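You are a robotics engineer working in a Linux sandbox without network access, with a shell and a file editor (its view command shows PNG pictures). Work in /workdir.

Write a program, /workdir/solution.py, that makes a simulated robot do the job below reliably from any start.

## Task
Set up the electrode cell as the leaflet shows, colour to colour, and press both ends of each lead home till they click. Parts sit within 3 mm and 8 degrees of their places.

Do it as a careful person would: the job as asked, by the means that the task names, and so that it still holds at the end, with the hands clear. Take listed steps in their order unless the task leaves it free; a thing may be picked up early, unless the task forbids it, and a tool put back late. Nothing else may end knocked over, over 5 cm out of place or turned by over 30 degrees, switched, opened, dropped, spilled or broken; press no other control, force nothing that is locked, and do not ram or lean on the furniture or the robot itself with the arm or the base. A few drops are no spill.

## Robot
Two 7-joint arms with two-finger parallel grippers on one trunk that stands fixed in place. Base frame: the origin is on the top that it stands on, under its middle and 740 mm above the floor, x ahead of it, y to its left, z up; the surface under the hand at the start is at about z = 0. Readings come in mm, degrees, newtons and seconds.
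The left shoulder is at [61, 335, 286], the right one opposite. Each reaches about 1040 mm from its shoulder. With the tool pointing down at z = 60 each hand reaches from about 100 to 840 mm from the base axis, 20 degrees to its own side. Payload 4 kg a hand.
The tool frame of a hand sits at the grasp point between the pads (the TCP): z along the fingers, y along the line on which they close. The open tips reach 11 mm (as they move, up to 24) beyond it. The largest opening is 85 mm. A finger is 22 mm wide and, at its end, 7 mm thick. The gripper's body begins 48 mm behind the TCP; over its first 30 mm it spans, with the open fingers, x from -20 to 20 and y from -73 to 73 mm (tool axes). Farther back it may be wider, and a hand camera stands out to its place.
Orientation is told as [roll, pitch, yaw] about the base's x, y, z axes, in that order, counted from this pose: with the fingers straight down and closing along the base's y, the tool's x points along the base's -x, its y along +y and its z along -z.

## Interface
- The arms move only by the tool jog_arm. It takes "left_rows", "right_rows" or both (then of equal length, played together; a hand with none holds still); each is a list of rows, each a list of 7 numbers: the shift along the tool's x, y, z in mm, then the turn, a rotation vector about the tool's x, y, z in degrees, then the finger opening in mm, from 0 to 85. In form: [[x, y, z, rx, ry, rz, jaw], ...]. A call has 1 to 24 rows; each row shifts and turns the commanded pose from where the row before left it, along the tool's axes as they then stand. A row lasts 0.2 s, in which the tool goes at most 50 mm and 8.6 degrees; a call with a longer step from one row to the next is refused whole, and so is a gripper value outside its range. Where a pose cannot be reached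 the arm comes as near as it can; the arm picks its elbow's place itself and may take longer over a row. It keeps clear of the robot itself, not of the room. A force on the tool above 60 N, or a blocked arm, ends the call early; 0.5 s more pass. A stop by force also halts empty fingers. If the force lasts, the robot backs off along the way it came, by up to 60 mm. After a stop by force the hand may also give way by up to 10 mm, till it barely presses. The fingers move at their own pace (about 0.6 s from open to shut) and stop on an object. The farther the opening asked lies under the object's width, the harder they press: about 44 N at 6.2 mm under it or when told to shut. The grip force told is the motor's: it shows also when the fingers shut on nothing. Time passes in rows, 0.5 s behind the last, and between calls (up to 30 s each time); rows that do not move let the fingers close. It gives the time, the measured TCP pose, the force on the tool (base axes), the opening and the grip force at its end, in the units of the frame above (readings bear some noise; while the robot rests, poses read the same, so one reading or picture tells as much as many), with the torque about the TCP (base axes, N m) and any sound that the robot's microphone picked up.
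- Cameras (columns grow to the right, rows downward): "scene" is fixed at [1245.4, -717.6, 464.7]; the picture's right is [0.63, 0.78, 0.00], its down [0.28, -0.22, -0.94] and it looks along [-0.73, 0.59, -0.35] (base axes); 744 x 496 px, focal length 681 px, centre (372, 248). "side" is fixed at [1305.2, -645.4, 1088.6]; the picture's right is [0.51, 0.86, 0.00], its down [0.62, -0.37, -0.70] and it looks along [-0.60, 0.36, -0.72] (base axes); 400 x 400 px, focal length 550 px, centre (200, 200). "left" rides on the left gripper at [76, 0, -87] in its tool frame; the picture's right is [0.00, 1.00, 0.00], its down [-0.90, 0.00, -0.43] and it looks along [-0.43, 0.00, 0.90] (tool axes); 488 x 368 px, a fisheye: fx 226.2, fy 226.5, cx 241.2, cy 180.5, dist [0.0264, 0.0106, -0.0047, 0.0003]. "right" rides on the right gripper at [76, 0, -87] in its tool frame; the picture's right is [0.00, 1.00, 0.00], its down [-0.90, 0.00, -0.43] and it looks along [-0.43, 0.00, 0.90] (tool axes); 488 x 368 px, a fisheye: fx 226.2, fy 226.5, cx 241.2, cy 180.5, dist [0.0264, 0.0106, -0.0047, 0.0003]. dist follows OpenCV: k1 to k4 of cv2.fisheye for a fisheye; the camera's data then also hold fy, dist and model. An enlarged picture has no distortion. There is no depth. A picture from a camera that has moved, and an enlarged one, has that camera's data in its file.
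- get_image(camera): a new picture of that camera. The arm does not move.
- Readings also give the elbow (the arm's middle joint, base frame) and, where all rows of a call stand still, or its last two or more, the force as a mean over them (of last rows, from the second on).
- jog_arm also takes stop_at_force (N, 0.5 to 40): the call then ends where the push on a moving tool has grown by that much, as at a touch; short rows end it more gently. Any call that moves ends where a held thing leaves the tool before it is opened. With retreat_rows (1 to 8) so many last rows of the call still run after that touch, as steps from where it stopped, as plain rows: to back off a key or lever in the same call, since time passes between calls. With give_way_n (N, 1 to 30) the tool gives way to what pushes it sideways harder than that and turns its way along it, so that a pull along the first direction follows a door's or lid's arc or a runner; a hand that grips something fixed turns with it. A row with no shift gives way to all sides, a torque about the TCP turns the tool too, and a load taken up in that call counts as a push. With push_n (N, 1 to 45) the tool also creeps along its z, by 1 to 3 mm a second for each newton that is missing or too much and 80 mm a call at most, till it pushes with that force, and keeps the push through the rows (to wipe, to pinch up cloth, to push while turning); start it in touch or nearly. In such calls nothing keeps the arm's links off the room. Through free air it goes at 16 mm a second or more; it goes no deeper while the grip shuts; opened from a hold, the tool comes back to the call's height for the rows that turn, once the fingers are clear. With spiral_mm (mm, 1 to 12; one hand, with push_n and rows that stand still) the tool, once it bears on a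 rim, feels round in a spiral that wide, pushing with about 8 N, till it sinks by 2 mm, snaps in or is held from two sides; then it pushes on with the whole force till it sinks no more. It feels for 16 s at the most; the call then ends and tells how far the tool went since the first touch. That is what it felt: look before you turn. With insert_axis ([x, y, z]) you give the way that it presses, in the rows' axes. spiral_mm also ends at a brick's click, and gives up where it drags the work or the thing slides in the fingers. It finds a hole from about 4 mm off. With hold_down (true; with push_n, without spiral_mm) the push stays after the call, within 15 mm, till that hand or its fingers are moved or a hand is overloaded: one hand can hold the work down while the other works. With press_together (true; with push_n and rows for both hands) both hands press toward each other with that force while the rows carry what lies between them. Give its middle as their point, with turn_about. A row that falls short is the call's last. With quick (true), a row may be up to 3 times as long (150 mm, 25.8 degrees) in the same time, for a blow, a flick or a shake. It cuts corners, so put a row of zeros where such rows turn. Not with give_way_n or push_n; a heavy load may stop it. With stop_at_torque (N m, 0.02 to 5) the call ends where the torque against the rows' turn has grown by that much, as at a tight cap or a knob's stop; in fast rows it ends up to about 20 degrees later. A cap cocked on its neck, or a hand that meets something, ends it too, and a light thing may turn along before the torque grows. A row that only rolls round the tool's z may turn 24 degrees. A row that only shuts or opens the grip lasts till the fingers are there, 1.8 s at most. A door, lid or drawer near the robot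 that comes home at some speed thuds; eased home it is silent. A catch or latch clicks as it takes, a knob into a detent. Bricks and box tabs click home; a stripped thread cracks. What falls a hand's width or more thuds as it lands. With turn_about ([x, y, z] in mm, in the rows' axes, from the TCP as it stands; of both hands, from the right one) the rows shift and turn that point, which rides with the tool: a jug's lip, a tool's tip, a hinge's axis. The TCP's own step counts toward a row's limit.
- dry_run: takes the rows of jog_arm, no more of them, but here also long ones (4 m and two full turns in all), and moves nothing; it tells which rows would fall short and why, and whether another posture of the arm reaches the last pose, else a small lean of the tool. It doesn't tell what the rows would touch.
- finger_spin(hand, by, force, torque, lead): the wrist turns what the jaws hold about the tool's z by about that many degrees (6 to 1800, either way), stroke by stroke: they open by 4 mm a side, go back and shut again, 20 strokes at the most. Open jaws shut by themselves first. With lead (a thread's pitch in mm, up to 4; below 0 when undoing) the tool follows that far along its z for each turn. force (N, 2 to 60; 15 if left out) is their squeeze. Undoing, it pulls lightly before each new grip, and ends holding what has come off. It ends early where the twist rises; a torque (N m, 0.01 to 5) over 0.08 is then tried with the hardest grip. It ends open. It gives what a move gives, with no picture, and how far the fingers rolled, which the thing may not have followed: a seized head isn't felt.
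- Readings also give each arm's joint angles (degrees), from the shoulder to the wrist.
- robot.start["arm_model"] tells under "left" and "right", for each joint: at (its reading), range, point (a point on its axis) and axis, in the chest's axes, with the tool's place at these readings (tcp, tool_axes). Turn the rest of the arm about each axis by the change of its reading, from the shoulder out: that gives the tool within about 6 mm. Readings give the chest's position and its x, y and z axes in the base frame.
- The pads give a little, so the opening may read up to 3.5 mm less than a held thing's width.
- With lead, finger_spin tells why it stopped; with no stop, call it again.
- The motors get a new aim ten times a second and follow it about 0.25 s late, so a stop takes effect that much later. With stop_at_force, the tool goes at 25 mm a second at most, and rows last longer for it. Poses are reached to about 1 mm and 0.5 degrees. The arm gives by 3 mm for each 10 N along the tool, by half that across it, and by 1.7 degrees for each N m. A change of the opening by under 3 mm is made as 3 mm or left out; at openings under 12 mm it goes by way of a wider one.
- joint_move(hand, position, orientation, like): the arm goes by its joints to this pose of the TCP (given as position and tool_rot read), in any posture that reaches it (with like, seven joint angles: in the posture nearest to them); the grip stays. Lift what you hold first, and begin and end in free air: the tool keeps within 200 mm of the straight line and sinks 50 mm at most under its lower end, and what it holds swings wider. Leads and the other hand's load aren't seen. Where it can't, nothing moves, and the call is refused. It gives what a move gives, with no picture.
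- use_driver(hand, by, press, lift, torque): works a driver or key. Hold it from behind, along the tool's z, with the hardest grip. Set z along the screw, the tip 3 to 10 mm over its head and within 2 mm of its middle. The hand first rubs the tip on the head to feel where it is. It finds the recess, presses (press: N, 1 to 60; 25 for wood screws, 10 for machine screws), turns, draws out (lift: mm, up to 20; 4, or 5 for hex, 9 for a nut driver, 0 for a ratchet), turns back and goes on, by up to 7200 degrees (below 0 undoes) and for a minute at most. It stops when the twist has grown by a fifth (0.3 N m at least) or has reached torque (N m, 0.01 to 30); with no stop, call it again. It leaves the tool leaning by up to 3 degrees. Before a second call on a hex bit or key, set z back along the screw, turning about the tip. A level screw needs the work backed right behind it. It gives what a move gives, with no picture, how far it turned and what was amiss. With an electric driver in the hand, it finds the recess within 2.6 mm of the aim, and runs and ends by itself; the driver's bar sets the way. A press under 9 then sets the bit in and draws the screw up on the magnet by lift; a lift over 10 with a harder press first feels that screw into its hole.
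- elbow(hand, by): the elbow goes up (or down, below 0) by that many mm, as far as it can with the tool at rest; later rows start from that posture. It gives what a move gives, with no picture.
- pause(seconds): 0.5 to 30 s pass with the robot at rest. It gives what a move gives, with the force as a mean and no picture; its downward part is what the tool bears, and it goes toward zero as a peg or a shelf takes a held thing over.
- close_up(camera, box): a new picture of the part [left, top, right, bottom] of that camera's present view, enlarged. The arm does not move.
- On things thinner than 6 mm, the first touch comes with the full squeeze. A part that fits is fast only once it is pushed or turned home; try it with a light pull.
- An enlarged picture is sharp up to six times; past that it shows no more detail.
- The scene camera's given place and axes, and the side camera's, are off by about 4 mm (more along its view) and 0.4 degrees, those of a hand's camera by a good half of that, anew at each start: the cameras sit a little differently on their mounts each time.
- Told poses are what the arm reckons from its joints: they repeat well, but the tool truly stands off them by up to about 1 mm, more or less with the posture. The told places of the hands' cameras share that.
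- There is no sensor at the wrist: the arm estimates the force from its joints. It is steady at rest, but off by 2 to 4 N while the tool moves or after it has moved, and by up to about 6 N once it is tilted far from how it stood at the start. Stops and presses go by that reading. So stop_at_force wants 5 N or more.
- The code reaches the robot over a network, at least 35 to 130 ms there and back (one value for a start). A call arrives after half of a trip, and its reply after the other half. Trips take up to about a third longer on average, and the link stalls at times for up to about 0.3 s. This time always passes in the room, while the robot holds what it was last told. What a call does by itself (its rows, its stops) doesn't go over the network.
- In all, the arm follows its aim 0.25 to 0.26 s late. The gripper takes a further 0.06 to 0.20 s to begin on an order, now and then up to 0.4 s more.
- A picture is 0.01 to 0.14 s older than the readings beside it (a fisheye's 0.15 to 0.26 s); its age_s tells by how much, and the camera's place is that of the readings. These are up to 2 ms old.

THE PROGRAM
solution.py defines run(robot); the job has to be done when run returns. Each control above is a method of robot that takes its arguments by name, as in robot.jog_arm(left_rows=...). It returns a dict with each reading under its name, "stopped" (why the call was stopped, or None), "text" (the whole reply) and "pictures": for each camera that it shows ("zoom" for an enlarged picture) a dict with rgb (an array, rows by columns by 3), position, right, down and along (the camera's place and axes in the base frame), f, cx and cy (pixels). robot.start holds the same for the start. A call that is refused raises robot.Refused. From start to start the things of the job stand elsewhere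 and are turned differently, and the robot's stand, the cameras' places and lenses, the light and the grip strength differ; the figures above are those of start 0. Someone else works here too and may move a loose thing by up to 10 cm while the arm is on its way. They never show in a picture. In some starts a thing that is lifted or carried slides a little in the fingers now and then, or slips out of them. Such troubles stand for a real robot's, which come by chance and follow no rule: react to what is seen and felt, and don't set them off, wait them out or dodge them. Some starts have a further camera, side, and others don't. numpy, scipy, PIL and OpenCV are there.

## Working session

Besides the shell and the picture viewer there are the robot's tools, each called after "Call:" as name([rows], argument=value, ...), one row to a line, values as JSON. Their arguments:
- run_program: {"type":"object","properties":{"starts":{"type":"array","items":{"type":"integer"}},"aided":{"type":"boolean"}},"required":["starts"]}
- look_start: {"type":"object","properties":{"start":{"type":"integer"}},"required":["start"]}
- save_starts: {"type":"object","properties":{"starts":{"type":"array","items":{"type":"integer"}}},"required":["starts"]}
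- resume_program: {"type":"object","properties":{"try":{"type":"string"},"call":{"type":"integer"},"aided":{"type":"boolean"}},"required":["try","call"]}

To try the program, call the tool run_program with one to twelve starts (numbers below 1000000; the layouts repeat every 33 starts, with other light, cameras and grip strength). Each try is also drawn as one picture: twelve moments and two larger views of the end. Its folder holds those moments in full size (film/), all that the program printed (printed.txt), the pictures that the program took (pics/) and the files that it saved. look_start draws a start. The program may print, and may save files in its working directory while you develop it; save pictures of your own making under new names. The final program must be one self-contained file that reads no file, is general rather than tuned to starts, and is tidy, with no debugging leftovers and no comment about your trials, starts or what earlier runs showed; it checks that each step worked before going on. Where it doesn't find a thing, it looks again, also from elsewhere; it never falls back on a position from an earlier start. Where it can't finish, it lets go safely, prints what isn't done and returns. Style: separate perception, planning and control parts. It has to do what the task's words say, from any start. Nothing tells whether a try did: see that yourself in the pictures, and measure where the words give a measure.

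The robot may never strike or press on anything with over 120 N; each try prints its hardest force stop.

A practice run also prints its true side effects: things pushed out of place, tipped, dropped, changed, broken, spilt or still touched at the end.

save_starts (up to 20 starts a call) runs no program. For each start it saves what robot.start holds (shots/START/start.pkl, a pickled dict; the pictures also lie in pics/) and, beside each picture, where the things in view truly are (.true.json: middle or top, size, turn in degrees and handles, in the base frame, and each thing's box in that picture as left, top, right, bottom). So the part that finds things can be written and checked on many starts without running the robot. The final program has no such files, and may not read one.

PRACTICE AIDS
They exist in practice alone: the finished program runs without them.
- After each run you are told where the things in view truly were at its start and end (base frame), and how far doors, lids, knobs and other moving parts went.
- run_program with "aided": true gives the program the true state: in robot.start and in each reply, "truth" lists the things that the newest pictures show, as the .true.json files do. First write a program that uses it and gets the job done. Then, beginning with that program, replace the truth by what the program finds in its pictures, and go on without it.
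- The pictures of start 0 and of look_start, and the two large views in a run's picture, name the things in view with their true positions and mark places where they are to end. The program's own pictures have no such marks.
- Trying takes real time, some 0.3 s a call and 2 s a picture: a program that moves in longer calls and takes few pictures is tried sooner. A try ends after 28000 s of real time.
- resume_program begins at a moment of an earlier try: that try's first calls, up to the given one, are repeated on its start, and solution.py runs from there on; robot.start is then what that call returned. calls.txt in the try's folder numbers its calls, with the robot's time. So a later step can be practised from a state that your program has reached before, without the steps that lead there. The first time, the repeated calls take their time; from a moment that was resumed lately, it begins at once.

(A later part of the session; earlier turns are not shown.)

```bash
cd /workdir; cat src/e_plan.py
```

```text
class Handling(NamedTuple):
    """How a kind of part is gripped, by its round body, and put in."""
    width: float
    body: tuple                         # the stretch of its axis that the pads may hold
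    bite: float                         # how much of that they should
    steepest: float                     # how far the fingers may lean from that axis as it goes in
    gape: float                         # the opening to come with, the one to hold with and the one to let go with
    hold: float
    leave: float
    lift: float                         # how far it is lifted clear
    entry: float                        # how far it goes into its seat
    mouth: float                        # how far the seat's mouth lies behind the seated part's origin


HOVER = 60.0                            # the hand takes a last look from so far before a grasp
STANDOFF = 16.0                         # and with the part so far before its seat's mouth
STRADDLE = 40.0                         # the opening with one finger inside the glass and one outside
TOPPLE = 14.0                           # how far the top of a magnet on its rim is dragged to tip it over
DANGLE = 400.0                          # how far a lead reaches down from the end that is held
DROOP = {"connector": 32 * X, "plug": 38 * Z}         # where it hangs then, in that end's frame
CORD_GAPE = 16.0                        # the opening to come to a cable with
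HANDLING = {
    "glass": Handling(56, (25, 60), 22, 30, 72, 52, 66, 15, 11, 11),
    "magnet": Handling(19, (0, 11), 6.5, 0, 29, 14, 21, 15, 45, 45),
    "lid": Handling(60, (8, 22), 12, 30, 76, 55, 70, 15, 10, 8),
    "electrode": Handling(12, (-14, 14), 17, 105, 22, 6, 18, 48, 44, -14),
    "connector": Handling(15, (-10.5, 10.5), 13, 105, 22, 5, 21, 25, 10, -15),
    "plug": Handling(12, (-7, 14), 19, 105, 20, 3, 18, 25, 14, -14),
}


def centred(name, held):
    """How a round part lies in the tool frame once the pads have closed on its sides or its ends."""
    along = axis(held, 2)
    flat = unit(along * (Y if abs(along[1]) > 0.75 else X + Z))
    place = middle(name, held) if name != "lid" else origin(held)
    R = turn(unit(np.cross(along, flat)), angle(along, flat))
    return pose(place * [1, 0, 1], R) @ shifted(held, -place)


def load_spheres(name, held):
    """Spheres round a part that lies so in the tool frame."""
    rows = []
    for T, half, _ in placed(held, KINDS[name].solids):
        radius = min(half)
        spans = [np.linspace(radius - h, h - radius, int(np.ceil((h - radius) / radius * 1.5)) + 1) for h in half]
        rows += [(*centre, radius) for centre in carry(T, block(*spans))]
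    return np.array(rows)


def covered(G, stations, tip):
    """Which of these places on a part's axis the pads cover."""
    line = carry(invert(G), stations[:, None] * Z)
    return (abs(line[..., 0]) < 10.5) & (line[..., 2] < tip - 1.5) & (line[..., 2] > tip - 30)


def grasps(name, T, least=0.45):
    """Tool poses on a part, in its own frame, and how poor a hold each gives."""
    how, upright = HANDLING[sort_of(name)], is_upright(T)
    low, high = how.body
    if upright:
        rolls, stations = np.arange(0, 180, 15), high - np.array([0.5, 0.75][:1 + (name != "magnet")]) * how.bite
    else:                                                 # close level with the table
        rolls, stations = np.degrees(np.arctan2(T[2, 1], T[2, 0])) + np.array([0, -10, 10]), np.arange(low - 6, high + 7, 2)
    roll, tilt, station, flip = grid(rolls, np.arange(-150, 151, 15), stations, [0, 180])
    keep = abs(tilt) <= (45 if upright else 150)
    roll, tilt, station, flip = roll[keep], tilt[keep], station[keep], flip[keep]
    G = spin(X, 180 * (T[2, 2] < -0.7)) @ pose(station[:, None] * Z, turn(Z, roll) @ turn(Y, tilt) @ DOWN @ turn(Z, flip))
    tools, tip = T @ G, tip_reach(how.width)
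    down = -tools[:, 2, 2]
    corner = 11 * abs(tools[:, 2, 0]) + (how.gape / 2 + 7) * abs(tools[:, 2, 1])
    floor = T[2, 3] - (how.width / 2 if not upright else {"electrode": 100, "connector": 10.5}.get(sort_of(name), 0))
    depth = np.minimum(np.interp(abs(tilt), [0, 90], [how.bite / 2, 7]),
                       (tools[:, 2, 3] - corner - floor - 2) / np.maximum(down, 0.05))
    G = G @ pose((depth - tip)[:, None] * Z)
    held = 0.5 * covered(G, np.arange(low + 0.25, high, 0.5), tip).sum(1)
    weight = 12 if sort_of(name) in TAILS and least > 0.3 else 4        # what is to click needs a firm hold
    cost = weight * (1 - np.minimum(held / (0.88 * how.bite - 0.5), 1)) + (1 - down) + 5 * abs(tools[:, 2, 1])
    keep = (held >= least * how.bite) & (down > 0.45)
    G, cost = G[keep], cost[keep]
    own = Obstacles(KINDS[name].solids[1:], -np.inf)
    cost += squeeze(np.minimum(*(own.room(G, hand_spheres(w)) for w in (how.gape, how.width))) + 0.5) / 2
    return G[np.isfinite(cost)], cost[np.isfinite(cost)]


def squeeze(room):
    """The cost of having so little room."""
    return np.where(room > 0.3, 4 * np.exp(-np.maximum(room, 0) / 2.5), np.inf)


def backed(tools, distance):
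    return tools @ pose(-distance * Z)


def cheapest(cost, likeness=None):
    """The indices of the finite costs, lowest first; of those that are alike, only the lowest."""
    order = np.argsort(cost)[:np.isfinite(cost).sum()]
    if likeness is None or not len(order):
        return order
    return order[np.sort(np.unique(np.round(likeness[order]), axis=0, return_index=True)[1])]


def manner(name, G):
    """What tells grasps apart as a part goes in: their roll doesn't, unless the part's own does."""
    return np.c_[G[:, 2, 0] * 10, G[:, 2, 2] * 10, G[:, 2, 3] / 2, G[:, 0, :2] * 10 * (name == "lid"),
                 G[:, 0, :3] * (sort_of(name) == "connector")]


def reach_costs(arm, world, tools, gape):
    """Postures and costs to come to these tool poses with open fingers, and to lift from them."""
    postures, cost = arm.best_postures(np.stack([backed(tools, HOVER), tools, shifted(tools, 50 * Z)], 1), world)
    live = np.isfinite(cost)
    cost[live] += 2 * squeeze(np.min([world.room(backed(tools[live], d), hand_spheres(gape)) for d in (0, 20, HOVER)], 0))
    return postures, cost


def shunned(scene, tools):
    """The cost of trying again much like what went wrong."""
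    return sum(5 * np.exp(-(distance / 30) ** 2 - (degrees / 20) ** 2)
               for distance, degrees in (gap(miss, tools) for miss in scene.misses))


def tangle(tools, gape, strands):
    """The cost of the cables and ends that would get under the open fingers, or between them and be snagged."""
    cost = np.zeros(len(tools))
    for places, snag, touch in strands:
        local, radii = carry(invert(tools), places[:, :3]), places[:, 3]
        behind = tip_reach(gape) + 1 + radii - local[..., 2]
        x, y = abs(local[..., 0]) - radii, abs(local[..., 1]) - radii - gape / 2
        within = (behind > 0) & (x < np.interp(behind, [36, 46], [12, 22]))
        between, under = within & (y < 0), within & (y > -2 * radii) & (y < np.interp(behind, [0, 8, 38, 48], [8, 14, 15, 36]))
        flat, thick = places[:, 2] < 4.5, radii > 3.6
        cost += np.maximum(between * np.where(flat, min(0.3 * snag, 5), snag),
                           under * np.where(thick, 12, np.where(flat, touch, max(3, snag / 6, touch)))).max(-1, initial=0)
    return cost


def pick_costs(arm, scene, name, tools, gape):
    """Postures and costs to take a part from where it is with the hand at these poses."""
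    world = scene.obstacles([name], -5)
    postures, cost = reach_costs(arm, world, tools, gape)
    live = np.isfinite(cost)
    lifted = np.min([world.room(shifted(tools[live], height * Z), hand_spheres(gape - 6)) for height in (18, 36, 54)], 0)
    cost[live] += squeeze(lifted + 1) + shunned(scene, tools[live]) + tangle(tools[live], gape, scene.strands(name))
    return postures, cost


def is_overhung(scene, name):
    """Whether a loose end of a lead would catch on something as it is lifted."""
    if sort_of(name) not in TAILS:
        return False
    spheres = load_spheres(name, scene.poses[name])
    return scene.obstacles([name], -5).clearance(spheres[:, :3] + np.arange(15, 70, 8)[:, None, None] * Z, spheres[:, 3]).min() < -1


def seat_costs(arm, scene, name, G, goals):
    """Postures and costs to put a part, gripped so, into each of the goals."""
    host, how = SEATS[name][0], HANDLING[sort_of(name)]
    world = scene.obstacles([name, host if host != "potentiostat" else "glass"], -5)
    tools = goals @ G
    before = shifted(tools, axis(goals[0], 2) * (how.entry + STANDOFF))
    postures, cost = arm.best_postures(np.stack([before, tools, backed(tools, 40)], 1), world)
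    if angle(axis(G, 2), -Z) > how.steepest + 1:
        cost += np.inf
    live = np.isfinite(cost)
    if live.any():
        closed, open_ = hand_spheres(how.width), hand_spheres(how.leave)
        cost[live] += squeeze(np.min([world.room(before[live], closed), world.room(tools[live], closed),
                                      *(world.room(backed(tools[live], d), open_) for d in (0, 15, 40))], 0))
        cost[live] += shunned(scene, tools[live]) + 4 * np.exp(-np.maximum(scene.stubs().room(tools[live], closed), 0) / 4)
    return postures, cost


def seat_options(scene, name):
    """The poses that a part may take in its seat, and their costs."""
    sort, seat = sort_of(name), scene.seat(name)
    goals = seat @ spin(Z, np.arange(0, 360, 360 if sort == "lid" else 5 if sort == "connector" else 10))
    cost = np.zeros(len(goals))
    if sort == "magnet":                                  # the fingers don't reach the glass's floor
        goals = shifted(goals, 14 * Z)
    if sort == "connector":                               # its cable should run clear of the others, toward its plug
        cable = carry(goals, TAILS[sort] + np.arange(-7, 33, 4)[:, None] * X)
        for other in (other for other in CONNECTORS if other != name):
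            weight, width = (5, 12) if other in scene.seated else (14, 18)
            hindrance = weight * np.exp(-(norm((cable - origin(scene.seat(other)))[..., :2]).min(1) / width) ** 2)
            cost += hindrance - hindrance.min()
        plug_at = origin(scene.seat(name.replace("connector", "plug")) @ pose(150 * Z))
        cost += (angle(axis(goals, 0), (plug_at - origin(seat)) * [1, 1, 0]) / 130) ** 2
    return goals, cost


class Plan(NamedTuple):
    cost: float = np.inf                # infinity if there is no way
    grasp: np.ndarray = None            # the tool in the part's frame
    gape: float = 0.0
    pick_posture: np.ndarray = None
    goal: np.ndarray = None             # the part's pose
    place_posture: np.ndarray = None


def plan_seat(arm, scene, name, grasp, posture):
    """The best way for a part that is gripped so to go into its seat, from about this posture."""
    goals, goal_costs = seat_options(scene, name)
    postures, cost = seat_costs(arm, scene, name, grasp, goals)
    cost += goal_costs + 0.5 * abs(postures - posture).max(1)
    return Plan(cost.min(), grasp, HANDLING[sort_of(name)].gape, posture, goals[cost.argmin()], postures[cost.argmin()])


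def plan_install(arm, scene, name):
    """The best way to take a part from where it is to its seat."""
    T, best = scene.poses[name], Plan()
    G, hold_costs = grasps(name, T)
    if not len(G) or is_overhung(scene, name):
        return best
    picks, costs = pick_costs(arm, scene, name, T @ G, HANDLING[sort_of(name)].gape)
    costs += hold_costs
    for i in cheapest(costs, manner(name, G)):
        if costs[i] + 0.5 < best.cost:
            plan = plan_seat(arm, scene, name, G[i], picks[i])
            best = min(best, plan._replace(cost=plan.cost + costs[i]), key=lambda one: one.cost)
    return best


def free_spots(scene, name):
    """Places on the table before the potentiostat to put a part down on, and the cost of how hemmed in they are."""
    x, y = grid(np.arange(-190, 171, 60), [-140, -180, -215])
    places, world = carry(scene.poses["potentiostat"], np.c_[x, y, 0 * x]) * [1, 1, 0], scene.tethered(name, 0, [name])
    places = places[norm(places - world.leash[0]) < world.leash[1]]
    room = Obstacles(world.solids, -np.inf).distance(places + 8 * Z) - KINDS[name].size
    cost = 2 * np.exp(-room / 25) + (name not in PLUGS) * np.exp((abs(places[:, 1]) - TABLE[1][1] + 90) / 30)
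    for colour in LEADS:
        ends = [origin(scene.poses[end]) * [1, 1, 0] for end in ends_of(colour) if end in scene.poses and end != name]
        if ends:
            cost += 4 * np.exp(-norm(places[:, None] - np.linspace(ends[0], ends[-1], 20)).min(1) / 35)
    return places[room > 10], cost[room > 10]


def handy_poses(arm, scene, name):
    """Poses on the free spots, and the costs of taking a part from them to its seat. Once the end of a lead
    is let go, its cable may roll it level and turn it a little."""
    T, how, world = scene.poses[name], HANDLING[sort_of(name)], scene.obstacles([name], -5)
    places, crowding = free_spots(scene, name)
    if not is_upright(T):
        height, R = how.width / 2, frame(axis(T, 2) * [1, 1, 0], axis(T, 0))
    elif sort_of(name) in TAILS:
        height, R = how.width / 2, frame(X, Z)
    else:
        height, R = T[2, 3] - scene.ground(name), T[:3, :3]
    level = frame(R[:, 2], R[:, 0] * [1, 1, 0]) if abs(R[2, 0]) < 0.7 else R
    spots, yaws = places[:, None] + height * Z, turn(Z, np.arange(0, 360, 30))
    poses, settled = (pose(spots, yaws @ attitude).reshape(-1, 4, 4) for attitude in (R, level))
    goals, goal_costs = seat_options(scene, name)
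    G, hold_costs = grasps(name, pose(height * Z, level))
    kinds = cheapest(hold_costs, manner(name, G))[:60]
    rest = np.array([hold_costs[i] + (seat_costs(arm, scene, name, G[i], goals)[1] + goal_costs).min() for i in kinds])
    cost = np.full(len(poses), np.inf)
    for i in cheapest(rest)[:4 * bool(len(poses))]:
        cost = np.minimum(cost, rest[i] + reach_costs(arm, world, settled @ G[kinds[i]], how.gape)[1])
    cost = cost.reshape(-1, len(yaws))
    cost = 0.5 * cost + 0.25 * sum(np.minimum(np.roll(cost, side, 1), cost + 6) for side in (-1, 1))
    return poses, (cost + crowding[:, None]).ravel()


def plan_fetch(arm, scene, name, poses, onward):
    """The best way to put a part down in one of the handy poses. For that any hold will do, also one by its
    ends or a skew one, in which the closing fingers turn it. The cost is that of going on from there,
    or that of the grip if it is greater."""
    T, how, world = scene.poses[name], HANDLING[sort_of(name)], scene.obstacles([name], -5)
    G, hold_costs = grasps(name, T, 0.2)
    if not len(G) or not np.isfinite(onward).any() or is_overhung(scene, name):
        return Plan()
    poses, onward = poses[np.isfinite(onward)], onward[np.isfinite(onward)]
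    distance, degrees = gap(T, poses)
    stations = np.arange(-30.0, 30)
    pads = covered(G, stations, tip_reach(how.width))
    off_middle = abs(pads @ stations) / pads.sum(1)
    holds = [(0, 0)] if is_upright(T) else [(0, skew) for skew in (0, -15, 15, -30, 30, -45, 45)]
    holds += [(90, skew) for skew in (0, -15, 15, -30, 30) if len(holds) > 1 and sort_of(name) == "connector"]
    best, lowest = Plan(), np.inf
    for across, skew in holds:
        K, gape = spin(T[2, :3], across + skew), how.gape + across / 12 + 32 * np.sin(np.radians(abs(skew)))
        picks, costs = pick_costs(arm, scene, name, T @ K @ G, gape)
        costs += hold_costs + (skew / 22) ** 2 + across / 90 + (off_middle / 2) ** 2 * bool(across or skew)
        costs += squeeze(np.minimum(Obstacles(KINDS[name].solids, -np.inf).room(K @ G, hand_spheres(gape)) + 2,
                                    Obstacles(KINDS[name].solids[1:], -np.inf).room(K @ G, hand_spheres(gape - 7)) + 2))
        grips = spin(T[2, :3], across) @ G
        for i in cheapest(costs, np.c_[G[:, :3, 2] * 10, G[:, :3, 0]])[:60 if name in CONNECTORS and is_upright(T) else 3]:
            if costs[i] + onward.min() < lowest:
                postures, cost = reach_costs(arm, world, poses @ grips[i], gape)
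                cost += costs[i] + onward + distance / 250 + degrees / 90 + 0.5 * abs(postures - picks[i]).max(1)
                if cost.min() < lowest:
                    j, lowest = cost.argmin(), cost.min()
                    best = Plan(max(onward[j], costs[i] - 2), K @ G[i], gape, picks[i], poses[j], postures[j])
    return best


class Hoist(NamedTuple):
    """A way to move an end of a lead by its cable."""
    cost: float = np.inf
    tool: np.ndarray = None             # the pose to grip the cable at
    pick_posture: np.ndarray = None
    hang: float = 0.0                   # how far the end dangles below the fingers
    touchdown: np.ndarray = None        # the pose at which it meets the table again
    release: np.ndarray = None          # and the one at which it lies there
    place_posture: np.ndarray = None


def plan_hoist(arm, scene, name, cord):
    """The best way to lift an end that the fingers can't get at, and to lay it out on a free spot."""
    world, tip = scene.obstacles([name], -5), tip_reach(CORD_GAPE)
    sure = np.flatnonzero((cord.lengths > 10) & (cord.errors < 4))
    which, tilt, bearing, roll = grid(sure, [0, 20, 40], np.arange(0, 360, 45), np.arange(0, 360, 22.5))
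    which, R = which.astype(int), turn(Z, bearing) @ turn(Y, tilt) @ DOWN @ turn(Z, roll)
    askew = abs(cord.directions[which, None] @ R)[:, 0]
    corner = 11 * abs(R[:, 2, 0]) + (CORD_GAPE / 2 + 7) * abs(R[:, 2, 1])
    depth = np.minimum(8.0, (cord.places[which, 2] + 1.5 - corner) / -R[:, 2, 2])
    keep = (askew[:, 1] < 0.4) & (askew[:, 2] < 0.8) & (depth > 1.5) & ((tilt > 0) | (bearing == 0))
    which, tools = which[keep], backed(pose(cord.places[which], R), (tip - depth)[:, None])[keep]
    spots, crowding = free_spots(scene, name)
    if not len(tools) or not len(spots):
        return Hoist()
    own = scene.cables[colour_of(name)]
    strands = [(own[own[:, 3] > 3.6], 14, 1), *scene.strands(name)[2:]]
    picks, costs = reach_costs(arm, world, tools, CORD_GAPE)
    costs += (3 * askew[keep, 1] + (8 - depth[keep]) / 4 + (cord.lengths / 30 + cord.errors / 3)[which]
              + shunned(scene, tools) + tangle(tools, CORD_GAPE, strands)
              + squeeze(np.min([world.room(shifted(tools, height * Z), hand_spheres(0)) for height in (20, 40, 60)], 0)))
    spot, yaw = grid(range(len(spots)), np.arange(0, 360, 45))
    crowding += 3 * np.exp(-norm(spots - origin(scene.poses[name])) / 60)
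    spots, crowding = spots[spot.astype(int)], crowding[spot.astype(int)]
    toward_cell, best = unit((origin(scene.seat("glass")) - spots) * [1, 0.2, 0]), Hoist()
    for i in cheapest(costs, which[:, None] // 3)[:4]:
        length, R = cord.lengths[which[i]], turn(Z, yaw) @ tools[i, :3, :3]
        hang = length + 2 * KINDS[name].size
        touchdown = pose(spots + (hang + tip) * Z, R)
        release = pose(spots + (hang - KINDS[name].size) * toward_cell + (tip + 14) * Z, R)
        world = scene.tethered(name, length, [name])
        postures, cost = arm.best_postures(np.stack([touchdown, release, backed(release, 50)], 1), world)
        cost += (costs[i] + crowding + abs(postures - picks[i]).max(1) + angle(heading(yaw), X) / 90
                 + squeeze(np.min([world.room(T, hand_spheres(CORD_GAPE)) for T in (touchdown, release)], 0) / 4))
        if cost.min() < best.cost:
            j = cost.argmin()
            best = Hoist(cost[j], tools[i], picks[i], hang, touchdown[j], release[j], postures[j])
    return best


def plan_layout(arm, scene, name, held, plan):
    """Ways to lift a lead by one end, from above the other, and to let the other down on a free spot: four tool poses
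    and a posture each. They are near to the pose and the posture in which the held end is to be put down or in."""
    other, world = other_end(name), scene.obstacles()
    spots, crowding = free_spots(scene, other)
    x, y, _ = carry(invert(scene.poses["potentiostat"]), spots).T
    crowding += 6 * np.exp(-norm(spots - origin(plan.goal)) / 60) + abs(x + 130) / 200 + abs(y + 215) / 30
    if not len(spots):
        return []
    spot = spots[crowding.argmin()]
    start = origin(scene.poses[other]) * [1, 1, 0] if other in scene.poses else spot
    places = np.array([start + 280 * Z, start + (DANGLE + 180) * Z, spot + (DANGLE + 180) * Z, spot + (DANGLE - 60) * Z])
    yaw, lean = grid(np.arange(0, 360, 15), [0, 25, 50])
    outward = turn(Z, np.degrees(np.arctan2(*(places - arm.shoulder).T[1::-1])))
    attitudes = outward @ (turn(Y, -lean) @ turn(Z, yaw) @ (plan.goal @ invert(held))[:3, :3])[:, None]
    wished = pose(places, attitudes) @ pose(-carry(held, DROOP[sort_of(name)]))
    tools = np.array([[arm.raised(T, 0) for T in stops] for stops in wished])
    postures, cost = arm.best_postures(tools[:, ::-1], world)
    cost += (gap(tools, wished)[0] @ [0, 0.005, 0.01, 0.03] + lean / 25 + abs(postures - plan.place_posture).max(1)
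             + squeeze(world.room(tools, hand_spheres(15)).min(1) / 4))
    return [(tools[i], arm.solve(tools[i, 0], postures[i], 12)[0]) for i in cheapest(cost)[:5]]


def plan_touch(arm, world, places):
    """The tool pose and the posture to bear down on one of these places with closed fingertips."""
    which, tilt, bearing, roll = grid(range(len(places)), [0, 15, 30], np.arange(0, 360, 45), np.arange(0, 360, 45))
    R = turn(Z, bearing) @ turn(Y, tilt) @ DOWN @ turn(Z, roll)
    corner = 11 * abs(R[:, 2, 0]) + 7 * abs(R[:, 2, 1])
    tools = backed(pose(places[which.astype(int)] + corner[:, None] * Z, R), tip_reach(0))
    postures, cost = arm.best_postures(np.stack([backed(tools, HOVER), tools], 1), world)
    cost += tilt / 30 + squeeze(np.min([world.room(backed(tools, d), hand_spheres(0)) for d in (0, HOVER)], 0) / 8)
    return [(tools[i], postures[i]) for i in cheapest(cost)[:6]]


def plan_press(arm, scene, name):
    """Tool poses and postures at which an end is pressed home: by a connector's top, or by the
    shoulder of a plug, with the fingers round its tail."""
    if name in CONNECTORS:
        return plan_touch(arm, scene.obstacles([name, SEATS[name][0]]), carry(scene.seat(name), 10.5 * Z)[None])
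    seat, world = scene.seat(name), scene.obstacles([name])
    tools = pose(carry(seat, (14 + 11) * Z) + (tip_reach(7) - 8) * Z, frame(-Z, axis(seat, 2) * [[1], [-1]]))
    postures, cost = arm.best_postures(np.stack([backed(tools, HOVER), tools], 1), world)
    return [(tools[i], postures[i]) for i in cheapest(cost)]


def plan_topple(arm, scene):
    """How to tip over a magnet that stands on its rim: closed fingertips drag its top toward the more open side.
    Gives the opening, the tool poses at both ends of the stroke, and the posture."""
    T, world = scene.poses["magnet"], scene.obstacles(["magnet"])
    top, ways = middle("magnet", T) + 9.5 * Z, axis(T, 2) * [[1], [-1]]
    way = ways[Obstacles(world.solids, -np.inf).distance(top + 25 * ways).argmax()]
    for tool, posture in plan_touch(arm, world, top[None]):
        return 0, tool, shifted(tool, TOPPLE * way), posture
    raise Trouble("no finger gets at the magnet")


def plan_nudge(arm, scene):
    """How to drag the magnet toward the middle of the glass, or off its rim, with one fingertip on its top while
    the other finger stays outside the wall. Gives the same as plan_topple."""
    T = scene.poses["magnet"]
    glass, magnet = origin(scene.poses["glass"]), middle("magnet", T)
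    stroke = glass - magnet if is_upright(T) else np.copysign(TOPPLE, (glass - magnet) @ axis(T, 2)) * axis(T, 2)
    bearing, flip, lean, radius, share = grid(np.arange(0, 360, 15), [0, 180], [3, 8], np.arange(2, 14), [1, 0.7, 0.5, 0.3])
    spheres, half = hand_spheres(STRADDLE), share[:, None] * stroke * [0.5, 0.5, 0]
    edges = pose(glass + heading(bearing) * radius[:, None] + (15 if is_upright(T) else 23) * Z,
                 turn(Z, bearing - 90) @ turn(X, -lean) @ DOWN)         # of the fingertip, halfway along
    midway = edges @ pose([0, STRADDLE / 2, -tip_reach(STRADDLE)]) @ spin(Z, flip)
    strokes = np.stack([shifted(midway, -half), shifted(midway, half)], 1)
    beside = abs(carry(invert(shifted(edges, -half)), magnet))
    off_top = np.hypot(np.maximum(beside[:, 0] - 10, 0), beside[:, 1])
    points = carry(strokes, spheres[0]) - glass
    wall = np.hypot(norm(points[..., :2]) - 26.5, np.maximum(points[..., 2] - 58.5, 0)) - 1.5 - spheres[1]
    world = scene.obstacles(["glass", "magnet"])
    postures, cost = arm.best_postures(strokes, world)
    cost += (squeeze(wall.min((1, 2))) + squeeze(world.room(strokes, spheres).min(1)) + 4 * (1 - share)
             + squeeze((7.5 if is_upright(T) else 4.5) - off_top))
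    if cost.min() == np.inf:
        raise Trouble("no finger gets at the magnet")
    return STRADDLE, *strokes[cost.argmin()], postures[cost.argmin()]
```

```bash
cd /workdir; cat src/c_things.py
```

```text
# ---- The things of the job. Each has a frame whose z points up as it stands, or back as it goes in ----

LEADS = ("blue", "green", "red")
CONNECTORS, PLUGS = ([f"{colour} {end}" for colour in LEADS] for end in ("connector", "plug"))
HOLES = {"yellow": (-13.4, 13.4), "blue": (13.4, 13.4), "red": (13.4, -13.4), "green": (-13.4, -13.4)}
SOCKETS = {"green": 28.0, "red": 70.0, "blue": 112.0}
RACK = {"red": -60.0, "yellow": -20.0, "green": 20.0, "blue": 60.0}
RING = np.array([-75.0, 0, 35])         # the middle of the ring's floor on the potentiostat
TAILS = {"connector": [17.0, 0, 4.7], "plug": [0.0, 0, 23]}           # where the cable leaves each end of a lead
CABLE = 340.0                           # how far apart those ends may be taken
TABLE = ((-60.0, 1100.0), (-420.0, 420.0))

# Where each part belongs, in the order of the leaflet: on which thing, and how in that thing's frame.
SEATS = {
    "glass": ("potentiostat", pose(RING)),
    "magnet": ("glass", pose([0, 0, 4])),
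    "lid": ("potentiostat", pose(RING + 52 * Z)),
    **{f"{colour} electrode": ("lid", pose([x, y, 36])) for colour, (x, y) in HOLES.items()},
    **{f"{colour} connector": (f"{colour} electrode", pose([0, 0, 24.5])) for colour in LEADS},
    **{f"{colour} plug": ("potentiostat", pose([SOCKETS[colour], -74.3, 48], turn(X, 90))) for colour in LEADS},
}


class Rest(NamedTuple):
    """One way in which a thing may rest, and the round mark by which it is spotted then."""
    attitude: np.ndarray                # its pose, with the mark straight above the origin
    height: float                       # of the mark
    look: str
    radius: float
    inner: float = 0.0                  # of a mark that is a ring
    turns: int = 1                      # how many headings to try
    reach: float = 6.0
    spread: tuple = (4, 4, 1, 0.3, 0.3, 15)


class Kind(NamedTuple):
    model: list
    solids: list                        # its body first
    rests: list
    size: float                         # radius of a ball that holds it
    enough: float = 0.42                # the share of its outline that shows it beyond doubt


def lying(colour, radius):
    return Rest(pose(radius * Z, turn(Y, 90)), radius, colour, 8, turns=8, spread=(5, 5, 2, 8, 8, 25))


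def electrode(colour):
    radius, look, top = (2.6, "light", 26) if colour == "yellow" else (1.7, "yellow", 24)
    return Kind([(rod(-14 * Z, 14 * Z, 5.9), colour), (rod(14 * Z, top * Z, radius), look)],
                [post(-14 * Z, 14 * Z, 6), post(-58 * Z, -14 * Z, 3), post(14 * Z, top * Z, radius)],
                [Rest(pose(68 * Z), 72, colour, 7, spread=(4, 4, 1.5, 1, 1, 0.01)), lying(colour, 6)], 30)


def holder(colours):
    """The holder with these electrodes in it."""
    heads = [(rod([RACK[c], 0, 54], [RACK[c], 0, 82], 5.9), c) for c in colours]
    return Kind([(block([-82, 82], [-20.5, 20.5], [54]), "light"), *heads],
                [box([-83, 83], [-22, 22], [0, 55]), box([-89, 89], [-36, 36], [0, 10])],
                [Rest(pose(-RACK[c] * X), 72, c, 7, 0, 30, 10, (5, 5, 1, 0.1, 0.1, 8)) for c in colours[:2]], 100, 0.3)


def connector(colour):
    return Kind([(rod(-10.5 * Z, 10.5 * Z, 7.5), colour)],
                [post(-10.5 * Z, 10.5 * Z, 7.5), post([7, 0, 4.7], [17, 0, 4.7], 2.4)],
                [lying(colour, 7.5), Rest(pose(10.5 * Z), 12, colour, 8, spread=(4, 4, 2, 5, 5, 0.01))], 20)


def plug(colour):
    return Kind([(rod(-14 * Z, 14 * Z, 6), colour), (rod(14 * Z, 23 * Z, 3.6, 2.3), colour),
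                 (rod(-27.5 * Z, -14 * Z, 1.7), "light")],
                [post(-14 * Z, 14 * Z, 6), post(-28 * Z, -14 * Z, 1.8), post(14 * Z, 24 * Z, 3)], [lying(colour, 6)], 30)


KINDS = {
    "potentiostat": Kind(
        [(rod(RING, RING + 11 * Z, 34.3), "dark"), (disc(RING + 11 * Z, 28.5), "pale"),
         (block([-139.4, 30], [-59.7, 59.7], [35]), "light"), (block([0, 139.4], [-59.7, 59.7], [83.5]), "light")],
        [box([-140, 140], [-60, 60], [0, 35]), box([0, 140], [-60.5, 60], [0, 84]), post(RING, RING + 11 * Z, 34.5),
         post([-75, 45, 35], [-75, 45, 111], 4)],
        [Rest(pose([75, 0, 0]), 46, "dark", 34.3, 28.5, 24, 20, (6, 6, 0.3, 0.05, 0.05, 10))], 160),
    "leaflet": Kind(
        [(np.array([[x, y, z] for x in (-210, 210) for y, z in ((-96, 2), (56, 263))], float), "light")],
        [(pose([0, -20, 132], turn(X, -30.2)), np.array([214, 8, 156]), False), box([-214, 214], [-50, 100], [0, 70]),
         box([-214, 214], [10, 100], [0, 180])],
        [], 260),
    "holder": holder(list(HOLES)),
    "glass": Kind(
        [(disc(60 * Z, 28), "pale"), (disc(60 * Z, 25), "dim")], [post(0 * Z, 60 * Z, 28)],
        [Rest(pose(), 60, "pale", 28.3, 24.7, reach=4, spread=(4, 4, 1, 0.3, 0.3, 0.01))], 45),
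    "magnet": Kind(
        [(np.r_[rod(1 * Z, 10 * Z, 9.5), rod(0 * Z, 11 * Z, 8.4)], "light")], [post(0 * Z, 11 * Z, 9.5)],
        [Rest(pose(), 8, "light", 10, spread=(4, 4, 1, 0.3, 0.3, 0.01)),
         Rest(pose([-5.5, 0, 9.5], turn(Y, 90)), 12, "light", 9, turns=7, spread=(4, 4, 1, 0.3, 0.3, 20))], 15, 0.6),
    "lid": Kind(
        [(rod(8 * Z, 22 * Z, 30), "light"), *((block([4.7 * s, 9.4 * s], [28, 52.7], [14, 22]), "light") for s in (-1, 1)),
         *((disc([x, y, 22], 9), colour) for colour, (x, y) in HOLES.items())],
        [post(0 * Z, 22 * Z, 30), box([-10, 10], [25, 53], [13, 22])],
        [Rest(pose(), 20, "light", 30, turns=12, reach=8)], 55),
    **{f"{colour} electrode": electrode(colour) for colour in HOLES},
    **{f"{colour} connector": connector(colour) for colour in LEADS},
    **{f"{colour} plug": plug(colour) for colour in LEADS},
}
RINGS = {colour: (disc([x, -60.5, 48], 11.2, Y), colour) for colour, x in SOCKETS.items()}
FRONT = [*RINGS.values(), KINDS["potentiostat"].model[-1]]
GLASS_FLOOR = [(disc(4 * Z, 25), "dim")]
MAGNET_IN_GLASS = [(KINDS["magnet"].model[0][0], "pale")]


def stub_scores(body, colour, views, stubs):
    """How well the views bear out a cable, from -1 to 1, on each of these rows of places beside a connector's body."""
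    score = 0
    for view in views:
        free = np.ones(view.size[::-1], np.uint8)
        cv2.fillConvexPoly(free, cv2.convexHull(np.int32(view.project(carry(body, rod(-11 * Z, 11 * Z, 8))))), 0)
        x, y = np.moveaxis(np.clip(view.project(stubs), 0, view.size - 1).astype(int), -1, 0)
        cables = sum((1 + (lead == colour)) * view.sample(LOOKS[lead][0], stubs) for lead in LEADS)
        score = score + (free[y, x] * (cables - 1)).mean(1) / len(views)
    return score


def find_tail(body, colour, views):
    """Turn a connector's body so that its tail is where the views show one. Also tells how much
    better that is than a tail at the other end."""
    flip, roll = grid([0, 180], np.arange(0, 360, 6))
    poses = body @ spin(X, flip) @ spin(Z, roll)
    along, around = grid(np.arange(-9.0, 2), np.arange(0, 360, 45))
    score = stub_scores(body, colour, views, carry(poses, TAILS["connector"] + along[:, None] * X + 1.2 * heading(around)[:, [2, 0, 1]]))
    best = score.argmax()
    return poses[best], score[best] - 1.3 * max(score[flip != flip[best]].max(), 0)


def is_wedged(body, colour, views):
    """Whether a cable leaves its connector on two opposite sides: it is then folded back under the body."""
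    roll, station, slant = grid(np.arange(0, 360, 10), np.arange(-9.0, 10, 2), [-30, 0, 30])
    roots = 7.5 * heading(roll) + station[:, None] * Z
    score = stub_scores(body, colour, views, carry(body, roots[:, None] + np.arange(1.5, 11)[:, None] * heading(roll, slant)[:, None]))
    return score[angle(heading(roll), heading(roll[score.argmax()])) > 120].max() > 0.3


def find_leaflet(views, open_side):
    """The leaflet is too large for one view: try it everywhere along the wall, against all of them."""
    x, y, yaw = grid(np.arange(150, 960, 24), np.arange(60, 380, 20), np.arange(-42, 43, 7))
    guesses = pose(np.c_[x, -open_side * y, 0 * x], turn(Z, yaw + 90 + 90 * open_side))
    model = KINDS["leaflet"].model
    places, outward, _ = outline(model, np.array([0, -500, 420]), 32)
    score = 0
    for view in views:
        inside, outside = (carry(guesses, places + side * outward) for side in (-18, 18))
        step = np.log((view.sample(0, inside) + 15) / (view.sample(0, outside) + 15))
        score = score + (np.tanh(2 * step) * view.shows(inside) * view.shows(outside)).sum(1)
    return best_fit(model, views, guesses[np.argsort(score)[-3:]], (15, 15, 1, 0.1, 0.1, 5), 25)


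def sort_of(name):
    return name.split()[-1]


def colour_of(name):
    return name.split()[0]


def ends_of(colour):
    return [f"{colour} plug", f"{colour} connector"]


def other_end(name):
    return next(end for end in ends_of(colour_of(name)) if end != name)


def middle(name, T):
    return carry(T, KINDS[name].model[0][0].mean(0))


def is_upright(T):
    return abs(T[2, 2]) > 0.7


def around(place, reach):
    return [(place[i] - reach, place[i] + reach) for i in (0, 1)]


class Scene:
    """Where the things are believed to be."""

    def __init__(self, open_side):
        self.open_side, self.kinds, self.poses = open_side, dict(KINDS), {}
        self.seated, self.racked = set(), list(HOLES)
        self.hints = {}                 # where to look first for things whose pose isn't known
        self.doubtful = set()           # ends of leads that are too covered to tell how they lie
        self.wedged = set()             # connectors that lie on a tight fold of their cable
        self.cables = {}                # by colour, places on the leads round the end that was inspected last
        self.other_arm = []
        self.misses = []                # tool poses at which taking a part, or putting it in, went wrong
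        self.fixed = [post([60, y, 0], [60, y, 335], 52) for y in (-330, 330)]          # the robot's own columns
        self.fixed += [post(0 * Z, 150 * Z, 75), post(0 * Z, 1000 * Z, 30), box([-430, -230], [-999, 999], [0, 1500]),
                       box([-999, 2000], sorted([-420 * open_side, -620 * open_side]), [0, 1500])]      # and the walls

    def solids(self, names):
        return [solid for name in names if name in self.poses for solid in placed(self.poses[name], KINDS[name].solids)]

    def obstacles(self, without=(), floor=0.0, other_arm=True):
        unknown = [] if "leaflet" in self.poses else [box([150, 1150], [-600, 600], [0, 270])]
        things = self.solids(name for name in self.poses
                             if name not in without and (name in self.seated or sort_of(name) not in TAILS))
        return Obstacles(self.fixed + self.other_arm * other_arm + unknown + things, floor)

    def tethered(self, name, hang=0.0, without=()):
        """The obstacles for a hand that holds a part, or holds its cable so far from it."""
        world = self.obstacles(without)
        if sort_of(name) in TAILS and other_end(name) in self.seated:
            world.leash = origin(self.poses[other_end(name)]), CABLE - hang
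        return world

    def cruise(self):
        """The height above which no cable hangs."""
        return 175.0 if any(sort_of(name) == "connector" for name in self.seated) else 0.0

    def ground(self, name):
        """The height of what a thing stands on."""
        line = self.poses[name][:3, 3] * [1, 1, 0] + np.arange(0.5, self.poses[name][2, 3] + 2)[:, None] * Z
        return float((Obstacles(self.solids(["potentiostat", "holder"])).distance(line) < 0).sum())

    def note(self, name, T):
        """Put a thing down as being at this pose; what it carries goes along."""
        for part in self.seated:
            if SEATS[part][0] == name:
                self.note(part, T @ invert(self.poses[name]) @ self.poses[part])
        self.poses[name] = T
        if name == "holder":
            self.poses.update({f"{colour} electrode": T @ pose([RACK[colour], 0, 68]) for colour in self.racked})

    def lose(self, name, place):
        if name not in ("potentiostat", "holder"):        # those stay in the way till they are found
            self.poses.pop(name, None)
        self.hints[name] = place * [1, 1, 0]

    def unrack(self, name):
        self.racked = [colour for colour in self.racked if f"{colour} electrode" != name]
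        self.kinds["holder"] = holder(self.racked)

    def seat(self, name):
        host, seat = SEATS[name]
        return self.poses[host] @ seat

    def standout(self, name):
        """How far an end of a lead was seen to stand out of its seat."""
        return max((invert(self.seat(name)) @ self.poses[name])[2, 3], 0)

    def is_proud(self, name):
        return self.standout(name) > (3.5 if name in PLUGS else 2.5)

    def stubs(self):
        """The first stretch of cable of each connector that is on, where that is still straight."""
        return Obstacles([solid for name in self.seated.intersection(CONNECTORS)
                          for solid in placed(self.poses[name], [post(TAILS["connector"], TAILS["connector"] + 21 * X, 2)])], -np.inf)

    def strands(self, name):
        """Places on the leads that may get in the way as this part is taken, with the costs of snagging them and of
        touching them. The least tug at a cable that hangs from the cell pulls the lid off."""
        if sort_of(name) not in TAILS:
            return []
        own, touch = self.cables[colour_of(name)], 12 if self.wedged else 1
        own = own[Obstacles(self.solids([name]), -np.inf).distance(own[:, :3]) > 7]
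        return [(own[own[:, 3] <= 3.6], 1.5, touch), (own[own[:, 3] > 3.6], 14, touch),
                *((self.cables[colour], 60 if f"{colour} connector" in self.seated else 14, touch)
                  for colour in LEADS if colour != colour_of(name))]

    def cord(self, name, views):
        """How the cable runs from an end of a lead."""
        tails = self.poses[name][None]
        if sort_of(name) == "connector" and name in self.doubtful:
            flip, roll = grid([0, 180], np.arange(0, 360, 15))
            tails = tails @ spin(X, flip) @ spin(Z, roll)
        return trace_cable(colour_of(name), views, Obstacles(self.solids(["potentiostat", name])),
                           carry(tails, TAILS[sort_of(name)]), axis(tails, 2 if sort_of(name) == "plug" else 0))

    def find_ends(self, colour, views):
        """Note the loose ends of a lead that are among the places on it; gives their names."""
        loose, found = [name for name in ends_of(colour) if name not in self.seated], {}
        seats = Obstacles([solid for name in (*ends_of(colour), f"{colour} electrode")
                           for solid in placed(self.seat(name), KINDS[name].solids)], -np.inf)
        thick = self.cables[colour]
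        thick = thick[(thick[:, 3] > 3.6) & (seats.distance(thick[:, :3]) > 6)]
        attitudes = frame(np.r_[heading(*grid(np.arange(0, 360, 45), [0, -40, 40])), [Z, -Z]], [0.3, 0.5, 0.1])
        for _ in range(3):
            if len(thick):
                near = norm(thick[:, :3] - thick[thick[:, 3].argmax(), :3]) < 25
                guesses, thick = pose(thick[near, :3].mean(0), attitudes), thick[~near]
                fits = {name: best_fit(KINDS[name].model, views, guesses, (4, 4, 4, 20, 20, 20), 6) for name in loose}
                name = max(loose, key=lambda name: fits[name][1])
                if fits[name][1] > found.get(name, 0.3):
                    self.poses[name], found[name] = fits[name]
        for name, share in found.items():
            margin = np.inf
            if sort_of(name) == "connector":
                self.poses[name], margin = find_tail(self.poses[name], colour, views)
                (self.wedged.add if is_wedged(self.poses[name], colour, views) else self.wedged.discard)(name)
            (self.doubtful.add if margin < 0.08 or share < KINDS[name].enough else self.doubtful.discard)(name)
        return list(found)

    def search(self, name, views, area=TABLE, most=4):
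        """Where in the views a thing may be, as (pose, share of its outline seen), best first."""
        kind, found = self.kinds[name], []
        others = [other for other in self.poses if other != name]
        screens = Obstacles(self.fixed + self.solids(other for other in others if other in self.seated
                                                     or other == "leaflet" or "electrode" in other and name != "holder"))
        supports = Obstacles(self.solids(other for other in others if other in ("potentiostat", "holder")))
        for rest in kind.rests:
            marks = [(*spot, view) for view in views for spot in spots(view, rest.look, rest.height, rest.radius, rest.inner, area)]
            tried = 0
            for _, place, view in sorted(marks, key=lambda mark: -mark[0]):
                ray = np.linspace(place, view.eye, 200)
                if tried == most or screens.distance(ray[6:], 5).min() < 2:
                    continue
                inside = np.flatnonzero(supports.distance(ray - rest.height * Z + Z, 5) < 0) if rest.height < 30 else []
                if len(inside) and supports.distance(ray, 5).min() < 0:         # it lies on top of something
                    place = ray[inside[-1]]
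                guesses = pose(place - rest.height * Z, turn(Z, np.arange(rest.turns) * 360 / rest.turns)) @ rest.attitude
                found.append(best_fit(kind.model, [view], guesses, rest.spread, rest.reach))
                tried += 1
        found.sort(key=lambda one: -one[1])
        return [(T, share) for i, (T, share) in enumerate(found)
                if all(norm(origin(T) - origin(better)) > 12 for better, _ in found[:i])]
```

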